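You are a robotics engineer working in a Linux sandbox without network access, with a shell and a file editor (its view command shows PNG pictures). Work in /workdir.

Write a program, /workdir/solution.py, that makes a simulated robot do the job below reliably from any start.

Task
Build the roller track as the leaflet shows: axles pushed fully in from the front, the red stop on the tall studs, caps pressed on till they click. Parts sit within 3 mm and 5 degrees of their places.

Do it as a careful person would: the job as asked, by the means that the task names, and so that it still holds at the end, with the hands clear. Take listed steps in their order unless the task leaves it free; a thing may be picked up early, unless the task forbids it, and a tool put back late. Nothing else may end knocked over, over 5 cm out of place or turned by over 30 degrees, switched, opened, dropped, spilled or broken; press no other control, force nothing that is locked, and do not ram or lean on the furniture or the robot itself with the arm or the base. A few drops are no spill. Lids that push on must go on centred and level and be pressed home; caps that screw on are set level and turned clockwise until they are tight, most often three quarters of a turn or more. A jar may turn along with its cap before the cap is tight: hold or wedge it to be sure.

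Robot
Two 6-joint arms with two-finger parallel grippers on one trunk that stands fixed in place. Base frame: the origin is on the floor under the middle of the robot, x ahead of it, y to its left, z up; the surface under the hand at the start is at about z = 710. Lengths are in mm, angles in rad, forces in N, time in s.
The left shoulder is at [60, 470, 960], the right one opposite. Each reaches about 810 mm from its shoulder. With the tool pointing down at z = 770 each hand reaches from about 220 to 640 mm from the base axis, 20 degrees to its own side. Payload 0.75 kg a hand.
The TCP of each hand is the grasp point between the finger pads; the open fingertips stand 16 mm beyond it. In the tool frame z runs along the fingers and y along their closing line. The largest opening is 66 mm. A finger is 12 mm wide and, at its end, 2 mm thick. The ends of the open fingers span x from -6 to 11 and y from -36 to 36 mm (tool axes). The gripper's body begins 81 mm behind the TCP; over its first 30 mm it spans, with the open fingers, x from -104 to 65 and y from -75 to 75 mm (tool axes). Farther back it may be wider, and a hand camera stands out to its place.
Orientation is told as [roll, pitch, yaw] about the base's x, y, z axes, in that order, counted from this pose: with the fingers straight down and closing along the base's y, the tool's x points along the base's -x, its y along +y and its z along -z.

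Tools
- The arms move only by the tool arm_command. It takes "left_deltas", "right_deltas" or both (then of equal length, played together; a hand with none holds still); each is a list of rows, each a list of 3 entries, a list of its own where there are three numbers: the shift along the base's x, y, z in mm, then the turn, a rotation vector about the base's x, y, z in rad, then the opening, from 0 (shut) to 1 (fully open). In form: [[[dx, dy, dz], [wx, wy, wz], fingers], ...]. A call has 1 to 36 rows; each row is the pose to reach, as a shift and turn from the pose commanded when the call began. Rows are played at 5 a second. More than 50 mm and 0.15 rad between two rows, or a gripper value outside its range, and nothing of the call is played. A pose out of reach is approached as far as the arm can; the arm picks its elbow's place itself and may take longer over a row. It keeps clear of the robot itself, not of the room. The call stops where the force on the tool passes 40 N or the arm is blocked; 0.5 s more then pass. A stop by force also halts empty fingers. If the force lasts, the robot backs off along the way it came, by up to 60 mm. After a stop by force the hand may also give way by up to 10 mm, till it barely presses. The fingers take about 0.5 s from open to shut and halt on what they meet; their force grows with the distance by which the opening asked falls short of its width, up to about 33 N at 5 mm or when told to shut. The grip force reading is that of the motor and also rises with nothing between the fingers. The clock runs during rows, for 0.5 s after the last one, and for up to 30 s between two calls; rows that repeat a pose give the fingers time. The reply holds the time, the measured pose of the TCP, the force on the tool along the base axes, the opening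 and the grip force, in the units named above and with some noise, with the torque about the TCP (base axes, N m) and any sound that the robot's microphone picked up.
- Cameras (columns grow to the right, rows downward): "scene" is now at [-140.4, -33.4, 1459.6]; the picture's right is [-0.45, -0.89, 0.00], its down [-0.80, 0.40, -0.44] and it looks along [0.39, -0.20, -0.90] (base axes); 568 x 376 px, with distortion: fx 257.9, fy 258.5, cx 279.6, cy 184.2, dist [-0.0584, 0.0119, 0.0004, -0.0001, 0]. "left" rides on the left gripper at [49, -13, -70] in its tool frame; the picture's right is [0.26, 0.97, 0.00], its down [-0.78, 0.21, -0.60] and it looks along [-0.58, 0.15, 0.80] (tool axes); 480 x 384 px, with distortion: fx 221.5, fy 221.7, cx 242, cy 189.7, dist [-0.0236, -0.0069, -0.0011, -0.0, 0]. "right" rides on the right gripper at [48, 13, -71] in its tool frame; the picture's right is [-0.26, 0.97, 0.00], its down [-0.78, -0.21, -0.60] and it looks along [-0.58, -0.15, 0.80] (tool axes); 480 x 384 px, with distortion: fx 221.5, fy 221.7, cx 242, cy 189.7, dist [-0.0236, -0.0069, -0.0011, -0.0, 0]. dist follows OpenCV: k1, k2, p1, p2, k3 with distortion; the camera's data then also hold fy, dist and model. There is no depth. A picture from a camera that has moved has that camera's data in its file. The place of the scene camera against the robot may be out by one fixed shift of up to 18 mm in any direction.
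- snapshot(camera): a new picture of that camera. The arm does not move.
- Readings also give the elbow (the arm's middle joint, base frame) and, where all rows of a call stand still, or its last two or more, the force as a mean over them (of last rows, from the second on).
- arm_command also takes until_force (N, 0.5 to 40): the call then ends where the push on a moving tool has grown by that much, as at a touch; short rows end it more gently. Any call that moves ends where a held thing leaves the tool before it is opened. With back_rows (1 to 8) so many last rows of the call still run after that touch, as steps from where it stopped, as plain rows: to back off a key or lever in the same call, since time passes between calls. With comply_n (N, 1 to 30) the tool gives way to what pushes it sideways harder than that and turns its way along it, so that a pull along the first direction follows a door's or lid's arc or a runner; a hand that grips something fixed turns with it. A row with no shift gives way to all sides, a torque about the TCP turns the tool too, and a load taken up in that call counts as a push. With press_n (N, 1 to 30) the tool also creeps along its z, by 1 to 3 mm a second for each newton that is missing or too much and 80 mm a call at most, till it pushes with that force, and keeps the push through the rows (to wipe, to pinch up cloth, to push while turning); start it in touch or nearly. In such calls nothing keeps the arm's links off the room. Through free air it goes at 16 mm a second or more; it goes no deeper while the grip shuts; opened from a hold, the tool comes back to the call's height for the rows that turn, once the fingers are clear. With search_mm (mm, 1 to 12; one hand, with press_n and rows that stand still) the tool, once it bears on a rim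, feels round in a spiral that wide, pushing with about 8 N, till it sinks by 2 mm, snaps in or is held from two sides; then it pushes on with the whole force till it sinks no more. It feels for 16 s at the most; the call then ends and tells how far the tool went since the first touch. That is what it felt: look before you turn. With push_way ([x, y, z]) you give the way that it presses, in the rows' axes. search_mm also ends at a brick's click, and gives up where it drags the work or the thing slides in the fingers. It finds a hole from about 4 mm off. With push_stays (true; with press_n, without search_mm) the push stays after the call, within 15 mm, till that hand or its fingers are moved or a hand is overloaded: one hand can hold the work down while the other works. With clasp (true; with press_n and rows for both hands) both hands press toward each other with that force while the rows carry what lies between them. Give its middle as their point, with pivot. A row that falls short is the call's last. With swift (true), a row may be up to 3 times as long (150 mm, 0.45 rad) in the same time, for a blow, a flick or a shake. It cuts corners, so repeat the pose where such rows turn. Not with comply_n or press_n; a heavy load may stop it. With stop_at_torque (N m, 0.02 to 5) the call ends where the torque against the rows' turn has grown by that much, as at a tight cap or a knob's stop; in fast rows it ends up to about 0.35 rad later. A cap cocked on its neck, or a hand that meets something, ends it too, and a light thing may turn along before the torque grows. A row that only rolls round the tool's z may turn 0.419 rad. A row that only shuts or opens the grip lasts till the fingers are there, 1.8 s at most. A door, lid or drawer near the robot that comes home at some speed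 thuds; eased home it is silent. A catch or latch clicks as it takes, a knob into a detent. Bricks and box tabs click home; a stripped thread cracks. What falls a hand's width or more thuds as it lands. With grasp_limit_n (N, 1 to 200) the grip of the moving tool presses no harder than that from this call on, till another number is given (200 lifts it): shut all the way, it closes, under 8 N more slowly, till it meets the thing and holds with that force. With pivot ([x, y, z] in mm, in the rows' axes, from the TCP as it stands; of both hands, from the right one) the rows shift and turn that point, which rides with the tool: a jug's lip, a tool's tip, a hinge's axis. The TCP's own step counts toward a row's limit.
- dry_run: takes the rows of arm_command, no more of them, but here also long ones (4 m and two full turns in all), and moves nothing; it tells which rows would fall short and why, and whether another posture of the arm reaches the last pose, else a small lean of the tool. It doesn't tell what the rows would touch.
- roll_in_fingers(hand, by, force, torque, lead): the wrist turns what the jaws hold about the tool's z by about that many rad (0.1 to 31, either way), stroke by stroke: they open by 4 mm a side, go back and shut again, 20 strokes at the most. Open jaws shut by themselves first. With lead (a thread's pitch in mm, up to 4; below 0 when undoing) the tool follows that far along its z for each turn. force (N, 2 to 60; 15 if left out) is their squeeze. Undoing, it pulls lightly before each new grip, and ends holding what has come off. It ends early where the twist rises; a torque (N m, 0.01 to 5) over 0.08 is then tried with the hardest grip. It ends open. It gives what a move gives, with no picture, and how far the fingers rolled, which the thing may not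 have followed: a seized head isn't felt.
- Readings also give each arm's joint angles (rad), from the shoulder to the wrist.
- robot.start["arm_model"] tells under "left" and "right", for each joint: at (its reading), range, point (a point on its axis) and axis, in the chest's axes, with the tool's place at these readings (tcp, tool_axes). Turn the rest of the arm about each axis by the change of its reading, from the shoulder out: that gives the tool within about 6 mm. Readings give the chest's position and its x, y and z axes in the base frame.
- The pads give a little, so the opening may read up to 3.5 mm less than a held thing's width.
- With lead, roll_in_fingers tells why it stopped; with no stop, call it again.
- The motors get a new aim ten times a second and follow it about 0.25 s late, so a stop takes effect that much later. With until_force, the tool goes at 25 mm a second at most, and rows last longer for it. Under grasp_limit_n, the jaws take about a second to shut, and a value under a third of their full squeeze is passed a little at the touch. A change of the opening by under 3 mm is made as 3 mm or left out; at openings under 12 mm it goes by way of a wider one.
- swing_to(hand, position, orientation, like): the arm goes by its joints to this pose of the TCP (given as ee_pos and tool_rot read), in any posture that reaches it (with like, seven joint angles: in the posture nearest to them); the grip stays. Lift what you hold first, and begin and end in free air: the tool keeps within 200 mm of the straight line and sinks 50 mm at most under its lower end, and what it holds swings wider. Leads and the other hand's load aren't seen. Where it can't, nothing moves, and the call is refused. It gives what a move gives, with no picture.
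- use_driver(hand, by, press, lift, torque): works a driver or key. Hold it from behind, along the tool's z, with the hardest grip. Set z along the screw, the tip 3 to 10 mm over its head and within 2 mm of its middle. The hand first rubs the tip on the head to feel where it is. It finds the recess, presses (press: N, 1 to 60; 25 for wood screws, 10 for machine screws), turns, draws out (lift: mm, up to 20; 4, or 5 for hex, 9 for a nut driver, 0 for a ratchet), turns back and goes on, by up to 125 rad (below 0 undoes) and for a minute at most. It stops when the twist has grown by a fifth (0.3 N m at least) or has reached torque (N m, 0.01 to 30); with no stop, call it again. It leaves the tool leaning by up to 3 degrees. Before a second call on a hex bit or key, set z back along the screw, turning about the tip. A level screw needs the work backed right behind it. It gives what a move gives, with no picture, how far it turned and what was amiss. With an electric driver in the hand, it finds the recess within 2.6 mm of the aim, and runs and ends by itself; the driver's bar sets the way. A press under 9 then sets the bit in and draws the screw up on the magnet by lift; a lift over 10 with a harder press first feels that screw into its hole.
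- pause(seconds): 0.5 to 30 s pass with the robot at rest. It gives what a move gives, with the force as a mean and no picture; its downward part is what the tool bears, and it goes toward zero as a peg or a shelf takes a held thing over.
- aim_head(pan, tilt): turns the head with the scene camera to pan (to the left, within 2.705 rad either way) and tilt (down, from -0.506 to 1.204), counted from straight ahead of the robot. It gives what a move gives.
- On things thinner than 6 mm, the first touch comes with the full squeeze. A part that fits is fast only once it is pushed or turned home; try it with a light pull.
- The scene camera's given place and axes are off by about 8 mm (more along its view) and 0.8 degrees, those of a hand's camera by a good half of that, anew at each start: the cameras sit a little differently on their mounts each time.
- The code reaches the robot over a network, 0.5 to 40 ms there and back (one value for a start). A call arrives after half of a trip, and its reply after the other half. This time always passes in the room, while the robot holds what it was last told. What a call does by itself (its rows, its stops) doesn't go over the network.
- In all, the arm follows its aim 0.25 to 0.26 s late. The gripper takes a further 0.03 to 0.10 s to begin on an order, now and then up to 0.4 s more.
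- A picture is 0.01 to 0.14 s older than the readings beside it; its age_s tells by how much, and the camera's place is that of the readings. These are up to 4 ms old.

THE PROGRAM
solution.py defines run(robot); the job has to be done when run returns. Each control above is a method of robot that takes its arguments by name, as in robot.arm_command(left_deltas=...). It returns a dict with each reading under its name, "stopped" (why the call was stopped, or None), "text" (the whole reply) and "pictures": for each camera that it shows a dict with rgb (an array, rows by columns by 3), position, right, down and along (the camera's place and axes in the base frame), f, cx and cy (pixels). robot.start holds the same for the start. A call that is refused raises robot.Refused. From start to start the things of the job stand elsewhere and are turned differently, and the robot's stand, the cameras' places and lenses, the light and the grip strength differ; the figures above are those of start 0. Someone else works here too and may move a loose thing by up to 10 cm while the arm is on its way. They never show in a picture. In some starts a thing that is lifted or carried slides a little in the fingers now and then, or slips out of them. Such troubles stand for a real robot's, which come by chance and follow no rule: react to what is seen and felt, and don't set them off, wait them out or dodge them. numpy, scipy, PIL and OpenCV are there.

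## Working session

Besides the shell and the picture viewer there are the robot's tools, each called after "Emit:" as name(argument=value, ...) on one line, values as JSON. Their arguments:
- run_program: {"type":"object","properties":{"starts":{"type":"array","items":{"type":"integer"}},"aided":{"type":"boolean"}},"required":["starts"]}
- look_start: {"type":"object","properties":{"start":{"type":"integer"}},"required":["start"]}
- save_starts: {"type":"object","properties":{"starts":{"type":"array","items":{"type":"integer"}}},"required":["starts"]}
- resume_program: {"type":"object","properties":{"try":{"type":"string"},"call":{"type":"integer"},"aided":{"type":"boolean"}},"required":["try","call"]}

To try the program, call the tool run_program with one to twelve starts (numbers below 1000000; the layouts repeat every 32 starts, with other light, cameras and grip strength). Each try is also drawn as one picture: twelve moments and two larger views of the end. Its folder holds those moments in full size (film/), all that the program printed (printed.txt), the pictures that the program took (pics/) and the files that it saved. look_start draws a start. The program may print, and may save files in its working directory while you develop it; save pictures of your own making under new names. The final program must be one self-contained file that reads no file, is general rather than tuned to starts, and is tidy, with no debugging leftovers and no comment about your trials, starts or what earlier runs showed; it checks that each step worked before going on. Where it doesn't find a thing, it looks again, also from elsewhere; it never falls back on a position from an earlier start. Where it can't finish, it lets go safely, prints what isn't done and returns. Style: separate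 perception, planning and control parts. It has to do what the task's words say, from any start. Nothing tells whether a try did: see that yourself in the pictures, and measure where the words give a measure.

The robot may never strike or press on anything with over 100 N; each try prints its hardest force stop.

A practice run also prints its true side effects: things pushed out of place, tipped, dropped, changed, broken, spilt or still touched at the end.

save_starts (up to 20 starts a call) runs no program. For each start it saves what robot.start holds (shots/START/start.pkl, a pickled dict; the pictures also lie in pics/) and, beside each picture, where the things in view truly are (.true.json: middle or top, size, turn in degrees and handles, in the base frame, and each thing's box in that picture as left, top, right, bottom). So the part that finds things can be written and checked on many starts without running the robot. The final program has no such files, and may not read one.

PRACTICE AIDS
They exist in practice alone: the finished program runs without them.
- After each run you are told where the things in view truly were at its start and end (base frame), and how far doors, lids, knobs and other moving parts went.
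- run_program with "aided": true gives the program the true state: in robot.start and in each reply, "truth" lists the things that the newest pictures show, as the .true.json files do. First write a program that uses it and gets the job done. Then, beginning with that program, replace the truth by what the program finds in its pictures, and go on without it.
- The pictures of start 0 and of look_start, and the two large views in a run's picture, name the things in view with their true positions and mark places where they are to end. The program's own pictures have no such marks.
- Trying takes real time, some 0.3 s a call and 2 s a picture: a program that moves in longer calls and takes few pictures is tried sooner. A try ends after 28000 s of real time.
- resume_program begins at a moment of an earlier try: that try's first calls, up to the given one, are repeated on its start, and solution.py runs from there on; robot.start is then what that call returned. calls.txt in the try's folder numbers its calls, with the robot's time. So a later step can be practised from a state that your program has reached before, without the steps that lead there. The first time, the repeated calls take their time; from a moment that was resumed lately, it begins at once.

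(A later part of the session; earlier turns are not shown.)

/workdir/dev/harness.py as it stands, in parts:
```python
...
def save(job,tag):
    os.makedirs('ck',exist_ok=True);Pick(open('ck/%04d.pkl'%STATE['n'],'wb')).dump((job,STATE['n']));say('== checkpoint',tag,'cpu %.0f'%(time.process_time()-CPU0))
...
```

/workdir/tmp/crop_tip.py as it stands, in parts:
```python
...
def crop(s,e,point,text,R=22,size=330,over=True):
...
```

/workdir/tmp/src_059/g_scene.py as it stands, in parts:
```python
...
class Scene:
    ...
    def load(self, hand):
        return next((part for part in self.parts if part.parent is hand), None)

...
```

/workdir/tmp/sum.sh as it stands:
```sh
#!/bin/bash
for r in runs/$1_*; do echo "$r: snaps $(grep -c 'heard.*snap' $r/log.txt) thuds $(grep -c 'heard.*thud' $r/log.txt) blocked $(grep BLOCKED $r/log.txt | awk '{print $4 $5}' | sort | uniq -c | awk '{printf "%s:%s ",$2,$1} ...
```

View /workdir/tmp/endviews.png

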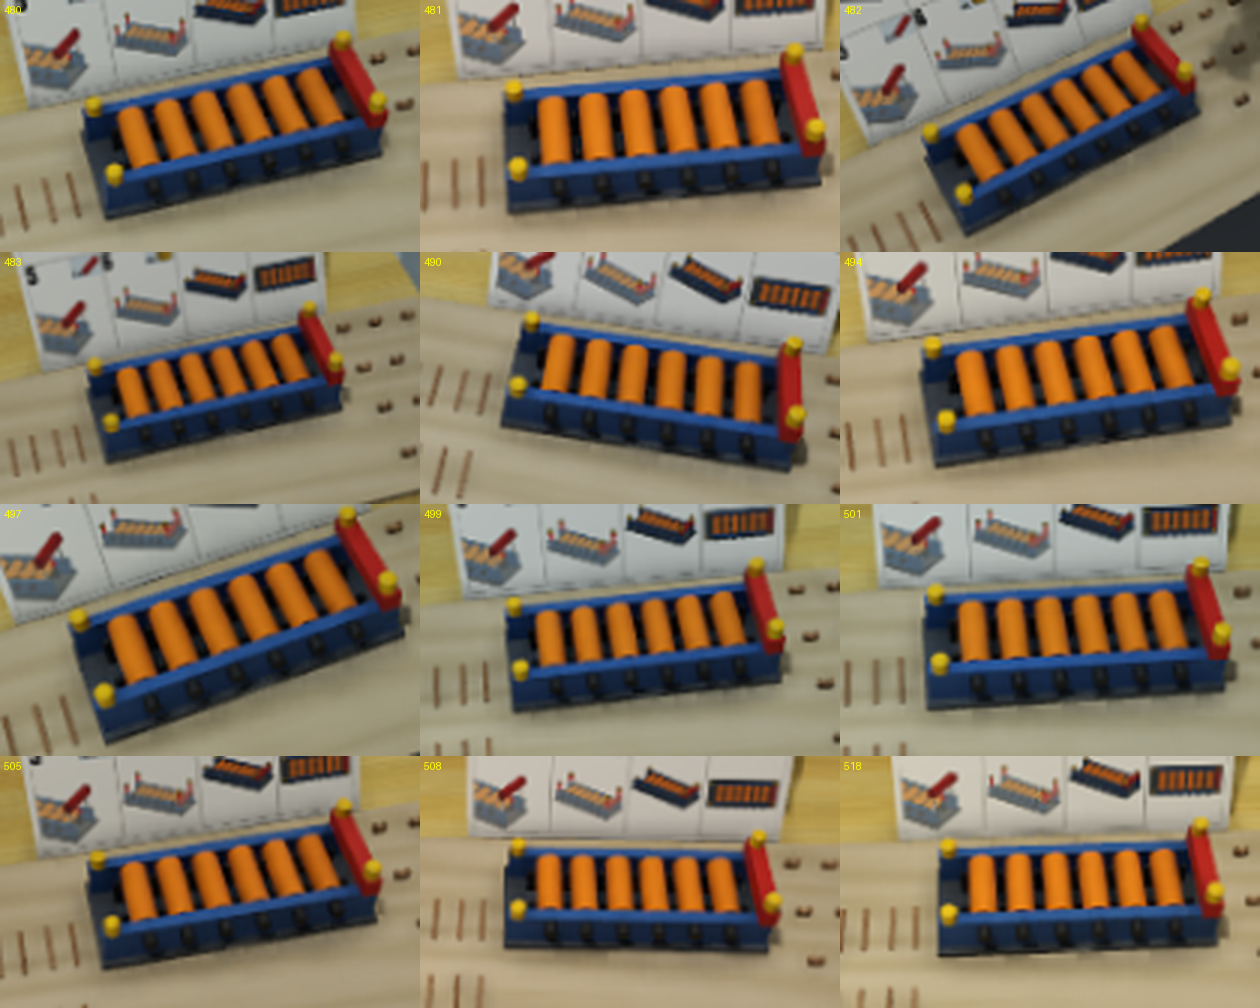

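```bash
cd /workdir && cat > tmp/v499.py <<'E'
import glob
from PIL import Image, ImageDraw
fs=sorted(glob.glob('runs/060_start499/film/*.png'))
W=Image.new('RGB',(420*3,240*4))
for i,f in enumerate(fs):
    t=Image.open(f).convert('RGB').crop((262,100,402,180)).resize((420,240),Image.LANCZOS)
    ImageDraw.Draw(t).text((4,4),f.split('/')[-1],fill=(255,255,0))
    W.paste(t,(420*(i%3),240*(i//3)))
W.save('tmp/v499.png')
a=Image.open('runs/060_start499/film.png').convert('RGB').crop((260,690,400,775)).resize((1120,680),Image.NEAREST)
a.save('tmp/v499b.png')
E
python3 tmp/v499.py; ls shots | head -3; python3 - <<'E'
import json,glob
f=sorted(glob.glob('/workdir/shots/*/pics/*scene*.true.json'))[0]
d=json.load(open(f)); 
t=d if isinstance(d,list) else d.get('things',d)
print(f, len(t))
for x in t: print(str(x)[:200])
E
```

```text
0
1
10
/workdir/shots/0/pics/000_scene.true.json 16
{'name': 'blue side rail', 'centre': [308.0, -255.0, 743.0], 'size': [310.0, 14.0, 42.0], 'yaw': -90.0, 'tilt': 0, 'foot_top_z': [722.0, 764.0], 'box': [236, 128, 321, 171]}
{'name': 'blue side rail', 'centre': [356.0, -255.0, 743.0], 'size': [310.0, 14.0, 42.0], 'yaw': -90.0, 'tilt': 0, 'foot_top_z': [722.0, 764.0], 'box': [231, 118, 314, 160]}
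{'name': 'orange roller', 'centre': [339.0, 61.0, 737.0], 'size': [30.0, 30.0, 80.0], 'yaw': -90.0, 'tilt': 90, 'foot_top_z': [721.0, 753.0], 'box': [180, 167, 197, 192]}
{'name': 'headed axle', 'centre': [354.0, -470.0, 734.0], 'size': [16.0, 16.0, 127.0], 'yaw': -90.0, 'tilt': 90, 'foot_top_z': [725.0, 743.0], 'box': [318, 108, 338, 134]}
{'name': 'orange roller', 'centre': [339.0, 3.0, 737.0], 'size': [30.0, 30.0, 80.0], 'yaw': -90.0, 'tilt': 90, 'foot_top_z': [721.0, 753.0], 'box': [197, 160, 213, 185]}
{'name': 'headed axle', 'centre': [354.0, -520.0, 734.0], 'size': [16.0, 16.0, 127.0], 'yaw': -90.0, 'tilt': 90, 'foot_top_z': [725.0, 743.0], 'box': [329, 103, 349, 129]}
{'name': 'orange roller', 'centre': [338.0, -55.0, 737.0], 'size': [30.0, 30.0, 80.0], 'yaw': -90.0, 'tilt': 90, 'foot_top_z': [721.0, 753.0], 'box': [213, 154, 231, 178]}
{'name': 'headed axle', 'centre': [354.0, -570.0, 734.0], 'size': [16.0, 16.0, 127.0], 'yaw': -90.0, 'tilt': 90, 'foot_top_z': [725.0, 743.0], 'box': [340, 99, 361, 124]}
{'name': 'orange roller', 'centre': [451.0, 61.0, 737.0], 'size': [30.0, 30.0, 80.0], 'yaw': -90.0, 'tilt': 90, 'foot_top_z': [721.0, 753.0], 'box': [171, 141, 187, 165]}
{'name': 'headed axle', 'centre': [506.0, -470.0, 734.0], 'size': [16.0, 16.0, 127.0], 'yaw': -90.0, 'tilt': 90, 'foot_top_z': [725.0, 743.0], 'box': [299, 82, 316, 105]}
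{'name': 'orange roller', 'centre': [451.0, 3.0, 737.0], 'size': [30.0, 30.0, 80.0], 'yaw': -90.0, 'tilt': 90, 'foot_top_z': [721.0, 753.0], 'box': [187, 136, 202, 158]}
{'name': 'headed axle', 'centre': [506.0, -520.0, 734.0], 'size': [16.0, 16.0, 127.0], 'yaw': -90.0, 'tilt': 90, 'foot_top_z': [725.0, 743.0], 'box': [309, 78, 327, 101]}
{'name': 'orange roller', 'centre': [450.0, -55.0, 737.0], 'size': [30.0, 30.0, 80.0], 'yaw': -90.0, 'tilt': 90, 'foot_top_z': [721.0, 753.0], 'box': [202, 129, 219, 152]}
{'name': 'headed axle', 'centre': [506.0, -570.0, 734.0], 'size': [16.0, 16.0, 127.0], 'yaw': -90.0, 'tilt': 90, 'foot_top_z': [725.0, 743.0], 'box': [320, 74, 338, 97]}
{'name': 'red end stop', 'centre': [571.0, -255.0, 733.0], 'size': [118.0, 20.0, 22.0], 'yaw': -90.0, 'tilt': 0, 'foot_top_z': [722.0, 744.0], 'box': [234, 91, 265, 108]}
{'name': 'yellow stud cap', 'centre': [549.0, 65.0, 730.0], 'size': [18.0, 18.0, 17.0], 'yaw': -90.0, 'tilt': 0, 'foot_top_z': [722.0, 739.0], 'box': [167, 131, 174, 138]}
```

View /workdir/tmp/v499.png

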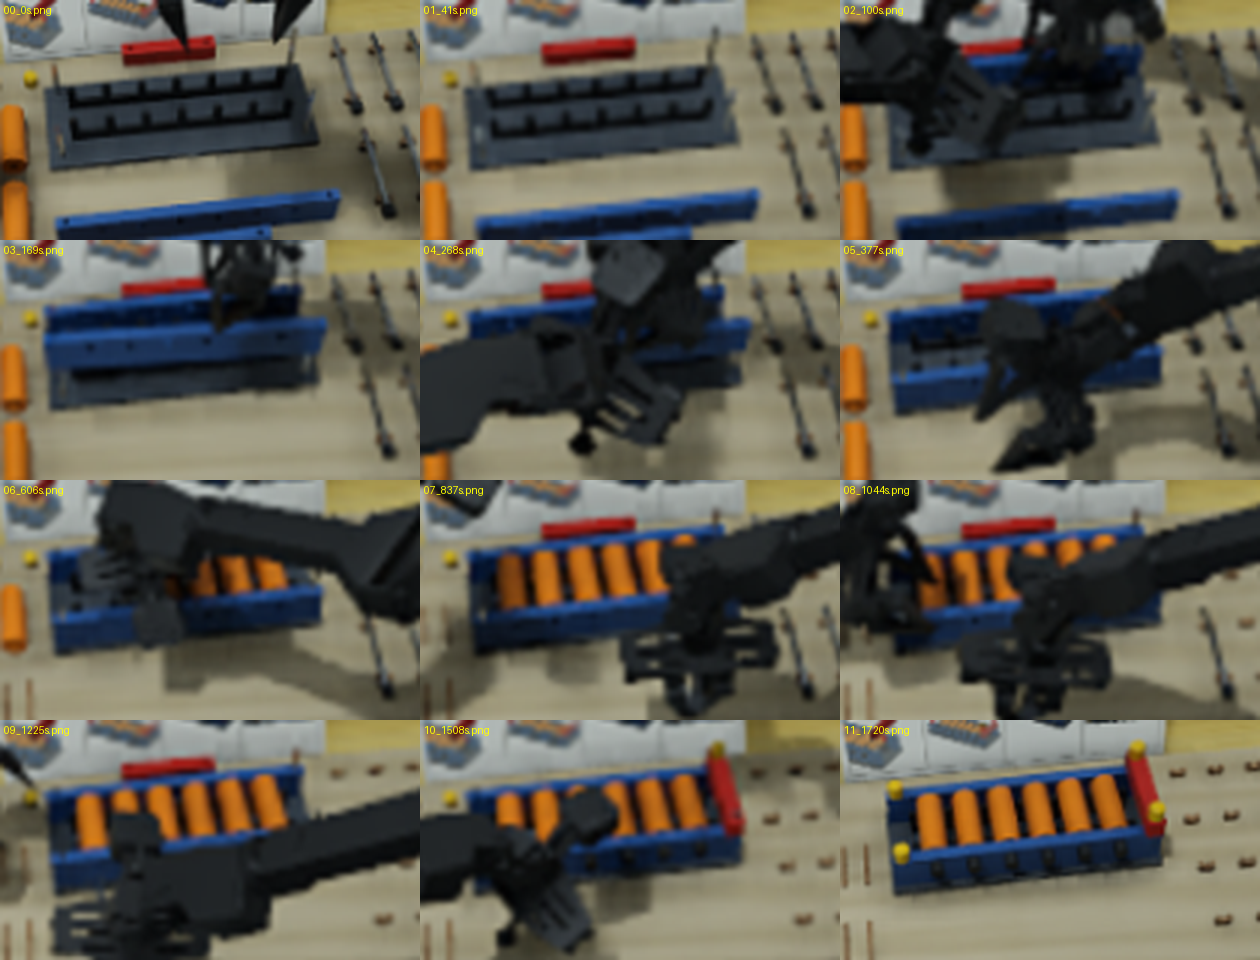

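```bash
cd /workdir && cat dev/stub.py | head -40; awk '$2>160 && $2<380' runs/060_start499/calls.txt | awk '{printf "%s:%s:%s ",$1,$2,substr($4,1,3)} END{print ""}' | cut -c1-3500; sed -n '/    def rail(self/,/    def roller(self/p' solution.py
```

```text
import sys;sys.path[:0]=['/workdir/src','/workdir/dev']
from harness import *
from l_job import *
def run(robot): main(robot, lambda r: steps(r, Job))
98:168.7:arm 99:168.7:sna 100:169.8:arm 101:169.9:sna 102:170.9:arm 103:172.0:arm 104:172.1:sna 105:173.1:arm 106:173.2:sna 107:174.2:arm 108:175.6:arm 109:176.5:arm 110:177.4:arm 111:178.7:arm 112:178.8:sna 113:179.9:arm 114:186.3:arm 115:186.3:sna 116:186.4:sna 117:187.5:arm 118:187.5:sna 119:187.5:sna 120:188.6:arm 121:188.6:sna 122:188.6:sna 123:189.6:arm 124:189.7:sna 125:189.7:sna 126:190.7:arm 127:190.7:sna 128:190.7:sna 129:198.8:arm 130:198.8:sna 131:198.8:sna 132:200.1:arm 133:200.1:sna 134:200.1:sna 135:201.8:arm 136:201.8:sna 137:201.9:sna 138:202.9:arm 139:202.9:sna 140:202.9:sna 141:211.0:arm 142:211.0:sna 143:211.0:sna 144:212.4:arm 145:212.4:sna 146:212.5:sna 147:213.5:arm 148:213.5:sna 149:213.5:sna 150:221.6:arm 151:221.6:sna 152:221.6:sna 153:223.1:arm 154:223.1:sna 155:223.2:sna 156:224.2:arm 157:224.2:sna 158:224.2:sna 159:232.3:arm 160:232.3:sna 161:232.3:sna 162:232.6:sna 163:232.6:sna 164:233.8:arm 165:233.9:sna 166:233.9:sna 167:235.1:arm 168:235.1:sna 169:235.1:sna 170:240.5:arm 171:241.4:arm 172:247.9:arm 173:247.9:sna 174:247.9:sna 175:249.2:arm 176:249.2:sna 177:249.3:sna 178:250.2:arm 179:250.3:sna 180:250.3:sna 181:258.3:arm 182:258.3:sna 183:258.3:sna 184:259.3:arm 185:259.3:sna 186:259.4:sna 187:260.4:arm 188:260.4:sna 189:260.4:sna 190:268.4:arm 191:268.4:sna 192:268.5:sna 193:269.5:arm 194:269.5:sna 195:269.5:sna 196:270.7:arm 197:270.7:sna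 198:270.8:sna 199:272.1:arm 200:272.1:sna 201:272.2:sna 202:274.2:arm 203:275.5:arm 204:276.6:arm 205:276.6:sna 206:276.7:sna 207:285.8:arm 208:291.6:arm 209:291.6:sna 210:292.7:arm 211:292.7:sna 212:293.8:arm 213:294.9:arm 214:295.0:sna 215:295.8:arm 216:295.9:sna 217:297.3:arm 218:298.5:arm 219:298.5:sna 220:302.9:arm 221:304.2:sna 222:304.2:sna 223:305.7:arm 224:305.7:sna 225:305.7:sna 226:306.7:arm 227:306.7:sna 228:306.7:sna 229:314.8:arm 230:314.8:sna 231:314.8:sna 232:315.8:arm 233:315.8:sna 234:315.8:sna 235:317.0:arm 236:317.0:sna 237:317.0:sna 238:318.6:arm 239:319.9:arm 240:320.8:arm 241:320.9:sna 242:320.9:sna 243:338.3:arm 244:338.3:sna 245:339.4:arm 246:339.4:sna 247:340.5:arm 248:341.4:arm 249:341.4:sna 250:342.3:arm 251:342.3:sna 252:343.8:arm 253:345.0:arm 254:345.0:sna 255:347.9:arm 256:355.5:arm 257:355.6:sna 258:355.6:sna 259:356.6:arm 260:356.6:sna 261:356.6:sna 262:357.7:arm 263:357.7:sna 264:357.7:sna 265:360.0:arm 266:361.1:arm 267:362.1:arm 268:362.1:sna 269:362.1:sna 270:376.6:arm 
    def rail(self, x):
        self.place(RAIL, rail_seat(x))

    def roller(self, y):
```

```bash
cd /workdir && cp solution.py tmp/solution_060_final.py && cp dev/stub.py solution.py
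```

```text
(no output)
```

Emit:
run_program(starts=[499,508], aided=false)

```text
start 499: the program ran to its end; ended at 1568 s after 1225 calls; force stops 0; side effects: none; picture: runs/061_start499/film.png
truly, at the start (base frame, mm): blue side rail middle [359.0, -105.0, 743.0], turned -90.0 degrees; blue side rail middle [317.0, -22.0, 743.0], turned 91.0 degrees; orange roller middle [389.0, 211.0, 737.0], turned -90.0 degrees; headed axle middle [404.0, -319.0, 734.0], turned -90.0 degrees; orange roller middle [389.0, 153.0, 737.0], turned -90.0 degrees; headed axle middle [404.0, -369.0, 734.0], turned -90.0 degrees; orange roller middle [389.0, 95.0, 737.0], turned -90.0 degrees; headed axle middle [404.0, -419.0, 734.0], turned -90.0 degrees; orange roller middle [501.0, 211.0, 737.0], turned -90.0 degrees; headed axle middle [556.0, -319.0, 734.0], turned -90.0 degrees; orange roller middle [501.0, 153.0, 737.0], turned -90.0 degrees; headed axle middle [556.0, -369.0, 734.0], turned -90.0 degrees; orange roller middle [501.0, 95.0, 737.0], turned -90.0 degrees; headed axle middle [556.0, -419.0, 734.0], turned -90.0 degrees; red end stop middle [622.0, -105.0, 733.0], turned -90.0 degrees; yellow stud cap middle [581.0, 230.0, 730.0], turned 175.0 degrees
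truly, at the end (base frame, mm): blue side rail middle [471.0, -105.0, 755.0], turned -90.0 degrees; blue side rail middle [567.0, -105.0, 755.0], turned 90.0 degrees; orange roller middle [520.0, -168.0, 763.0], turned -90.0 degrees; headed axle middle [515.0, 0.0, 764.0], turned -90.0 degrees; orange roller middle [520.0, -42.0, 763.0], turned -90.0 degrees; headed axle middle [515.0, -42.0, 764.0], turned -90.0 degrees; orange roller middle [520.0, -210.0, 763.0], turned -90.0 degrees; headed axle middle [515.0, -84.0, 764.0], turned -90.0 degrees; orange roller middle [520.0, -84.0, 763.0], turned -90.0 degrees; headed axle middle [514.0, -126.0, 764.0], turned -90.0 degrees; orange roller middle [520.0, -126.0, 763.0], turned -90.0 degrees; headed axle middle [514.0, -168.0, 764.0], turned -90.0 degrees; orange roller middle [520.0, 0.0, 763.0], turned -90.0 degrees; headed axle middle [514.0, -210.0, 764.0], turned -90.0 degrees; red end stop middle [519.0, -248.0, 787.0], turned -180.0 degrees; yellow stud cap middle [566.0, -248.0, 807.0], turned 82.0 degrees

start 508: the program ran to its end; ended at 1435 s after 1155 calls; force stops 0; side effects: none; picture: runs/061_start508/film.png
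truly, at the start (base frame, mm): blue side rail middle [309.0, -155.0, 743.0], turned -90.0 degrees; blue side rail middle [357.0, -155.0, 743.0], turned -90.0 degrees; orange roller middle [339.0, 161.0, 737.0], turned -90.0 degrees; headed axle middle [354.0, -369.0, 734.0], turned -90.0 degrees; orange roller middle [339.0, 103.0, 737.0], turned -90.0 degrees; headed axle middle [354.0, -419.0, 734.0], turned -90.0 degrees; orange roller middle [339.0, 45.0, 737.0], turned -90.0 degrees; headed axle middle [354.0, -469.0, 734.0], turned -90.0 degrees; orange roller middle [451.0, 161.0, 737.0], turned -90.0 degrees; headed axle middle [506.0, -369.0, 734.0], turned -90.0 degrees; orange roller middle [451.0, 103.0, 737.0], turned -90.0 degrees; headed axle middle [506.0, -419.0, 734.0], turned -90.0 degrees; orange roller middle [451.0, 45.0, 737.0], turned -90.0 degrees; headed axle middle [506.0, -469.0, 734.0], turned -90.0 degrees; red end stop middle [572.0, -155.0, 733.0], turned -90.0 degrees; yellow stud cap middle [549.0, 165.0, 730.0], turned -90.0 degrees
truly, at the end (base frame, mm): blue side rail middle [517.0, -155.0, 755.0], turned -90.0 degrees; blue side rail middle [421.0, -155.0, 755.0], turned -90.0 degrees; orange roller middle [470.0, -133.0, 763.0], turned -90.0 degrees; headed axle middle [465.0, -92.0, 764.0], turned -90.0 degrees; orange roller middle [470.0, -218.0, 763.0], turned -90.0 degrees; headed axle middle [465.0, -133.0, 764.0], turned -90.0 degrees; orange roller middle [470.0, -259.0, 763.0], turned -90.0 degrees; headed axle middle [465.0, -49.0, 764.0], turned -90.0 degrees; orange roller middle [470.0, -92.0, 763.0], turned -90.0 degrees; headed axle middle [465.0, -176.0, 764.0], turned -90.0 degrees; orange roller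 middle [470.0, -176.0, 763.0], turned -90.0 degrees; headed axle middle [464.0, -259.0, 764.0], turned -90.0 degrees; orange roller middle [470.0, -50.0, 763.0], turned -90.0 degrees; headed axle middle [465.0, -218.0, 764.0], turned -90.0 degrees; red end stop middle [469.0, -298.0, 787.0], turned -180.0 degrees; yellow stud cap middle [517.0, -298.0, 807.0], turned 134.0 degrees
truly, parts that move: packing carton front flap turns from -90 (shut) to 60 (open) degrees: 6 at the start, 6 to 6 on the way, 6 at the end
```

```bash
cd /workdir && cp tmp/solution_060_final.py solution.py && bash tmp/sum.sh 061 6 && cat > tmp/v499c.py <<'E'
import glob,os,sys
from PIL import Image, ImageDraw
d='runs/060_start499/pics/'
def has(n,c): return os.path.exists(f'{d}{n:03d}_{c}.png')
picks=[]
for n in (115,127,130,139,142,151,160,173,182,191,200,205):
    for k in (n,n+1):
        if has(k,'left'): picks.append((k,'left')); break
W=Image.new('RGB',(400*4,320*3))
for i,(n,c) in enumerate(picks):
    t=Image.open(f'{d}{n:03d}_{c}.png').convert('RGB').resize((400,320))
    ImageDraw.Draw(t).text((4,4),f'{n} {c}',fill=(255,255,0))
    W.paste(t,(400*(i%4),320*(i//4)))
W.save('tmp/v499.png')
E
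python3 tmp/v499c.py; ls runs/060_start499/pics | grep png | grep -E '^(1[1-3][0-9])_' | tr '\n' ' '
```

```text
runs/061_start499: snaps 4 thuds 0 blocked rail74.2:1  final -0.1 0.1 0.2 0.1 -2.6 -0.2 
runs/061_start508: snaps 4 thuds 0 blocked  final -3.3 -3.6 -0.1 0.1 -0.0 -0.2 
110_right.png 113_right.png 115_right.png 118_right.png 120_right.png 123_right.png 125_right.png 132_right.png 135_left.png 136_right.png 138_left.png 139_right.png 
```

View /workdir/tmp/v499.png

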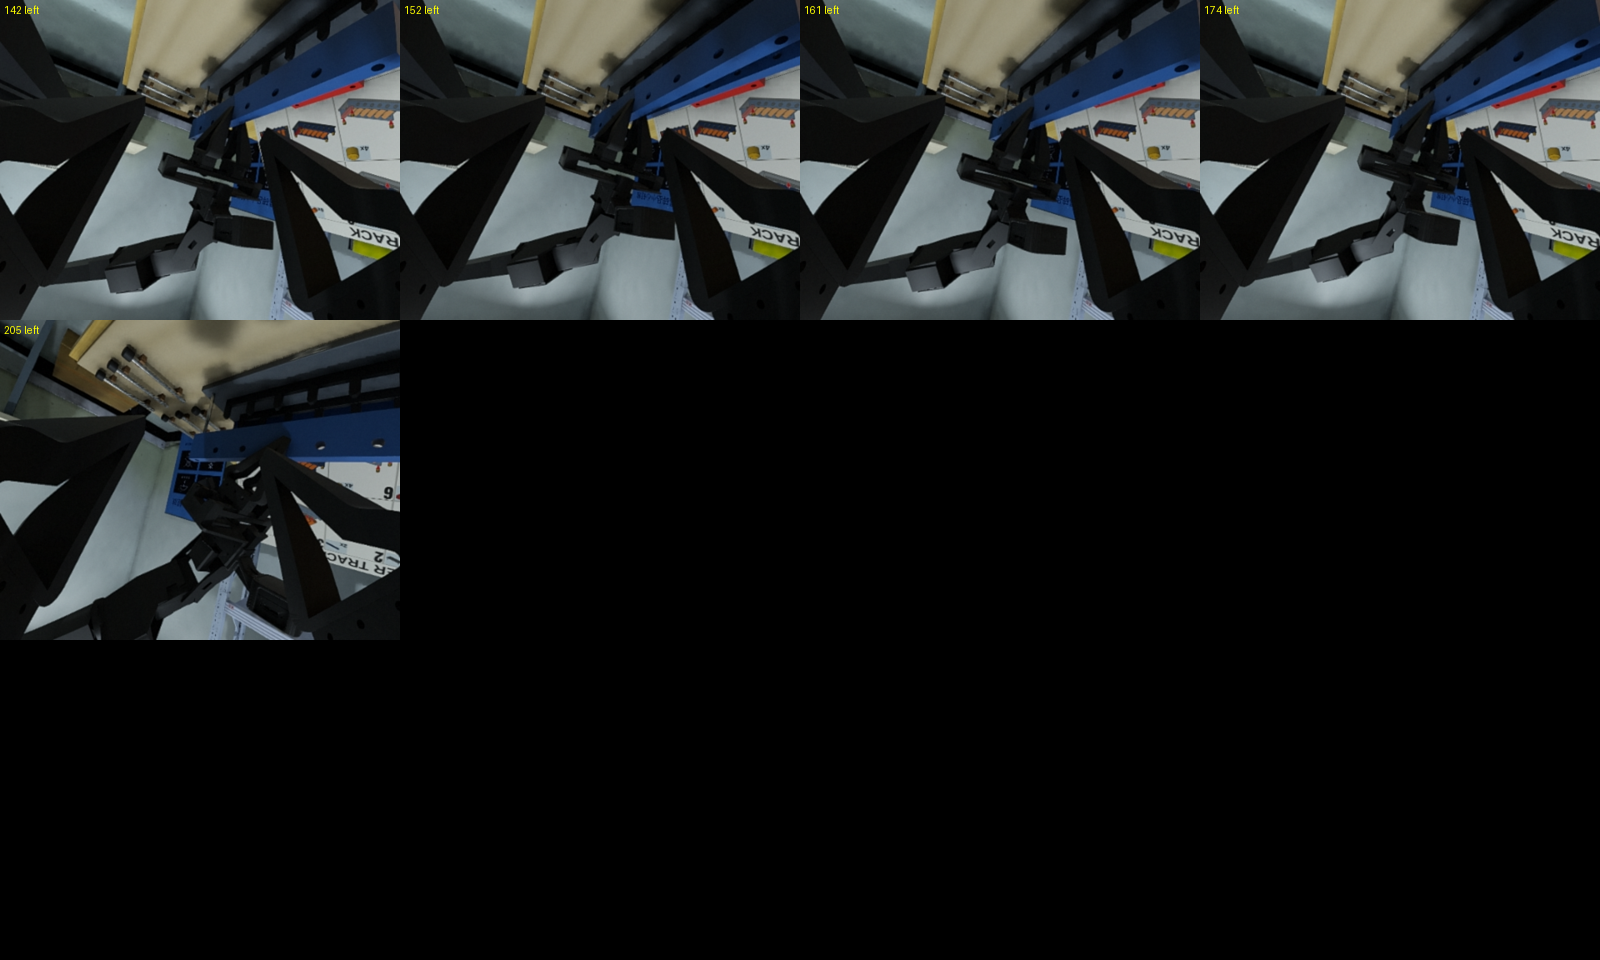

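```bash
cd /workdir && cmp solution.py tmp/solution_059.py && echo standalone; ls -d runs/*_start5[1-3]* 2>/dev/null
```

```text
standalone
runs/021_start53
runs/023_start51
runs/060_start518
```

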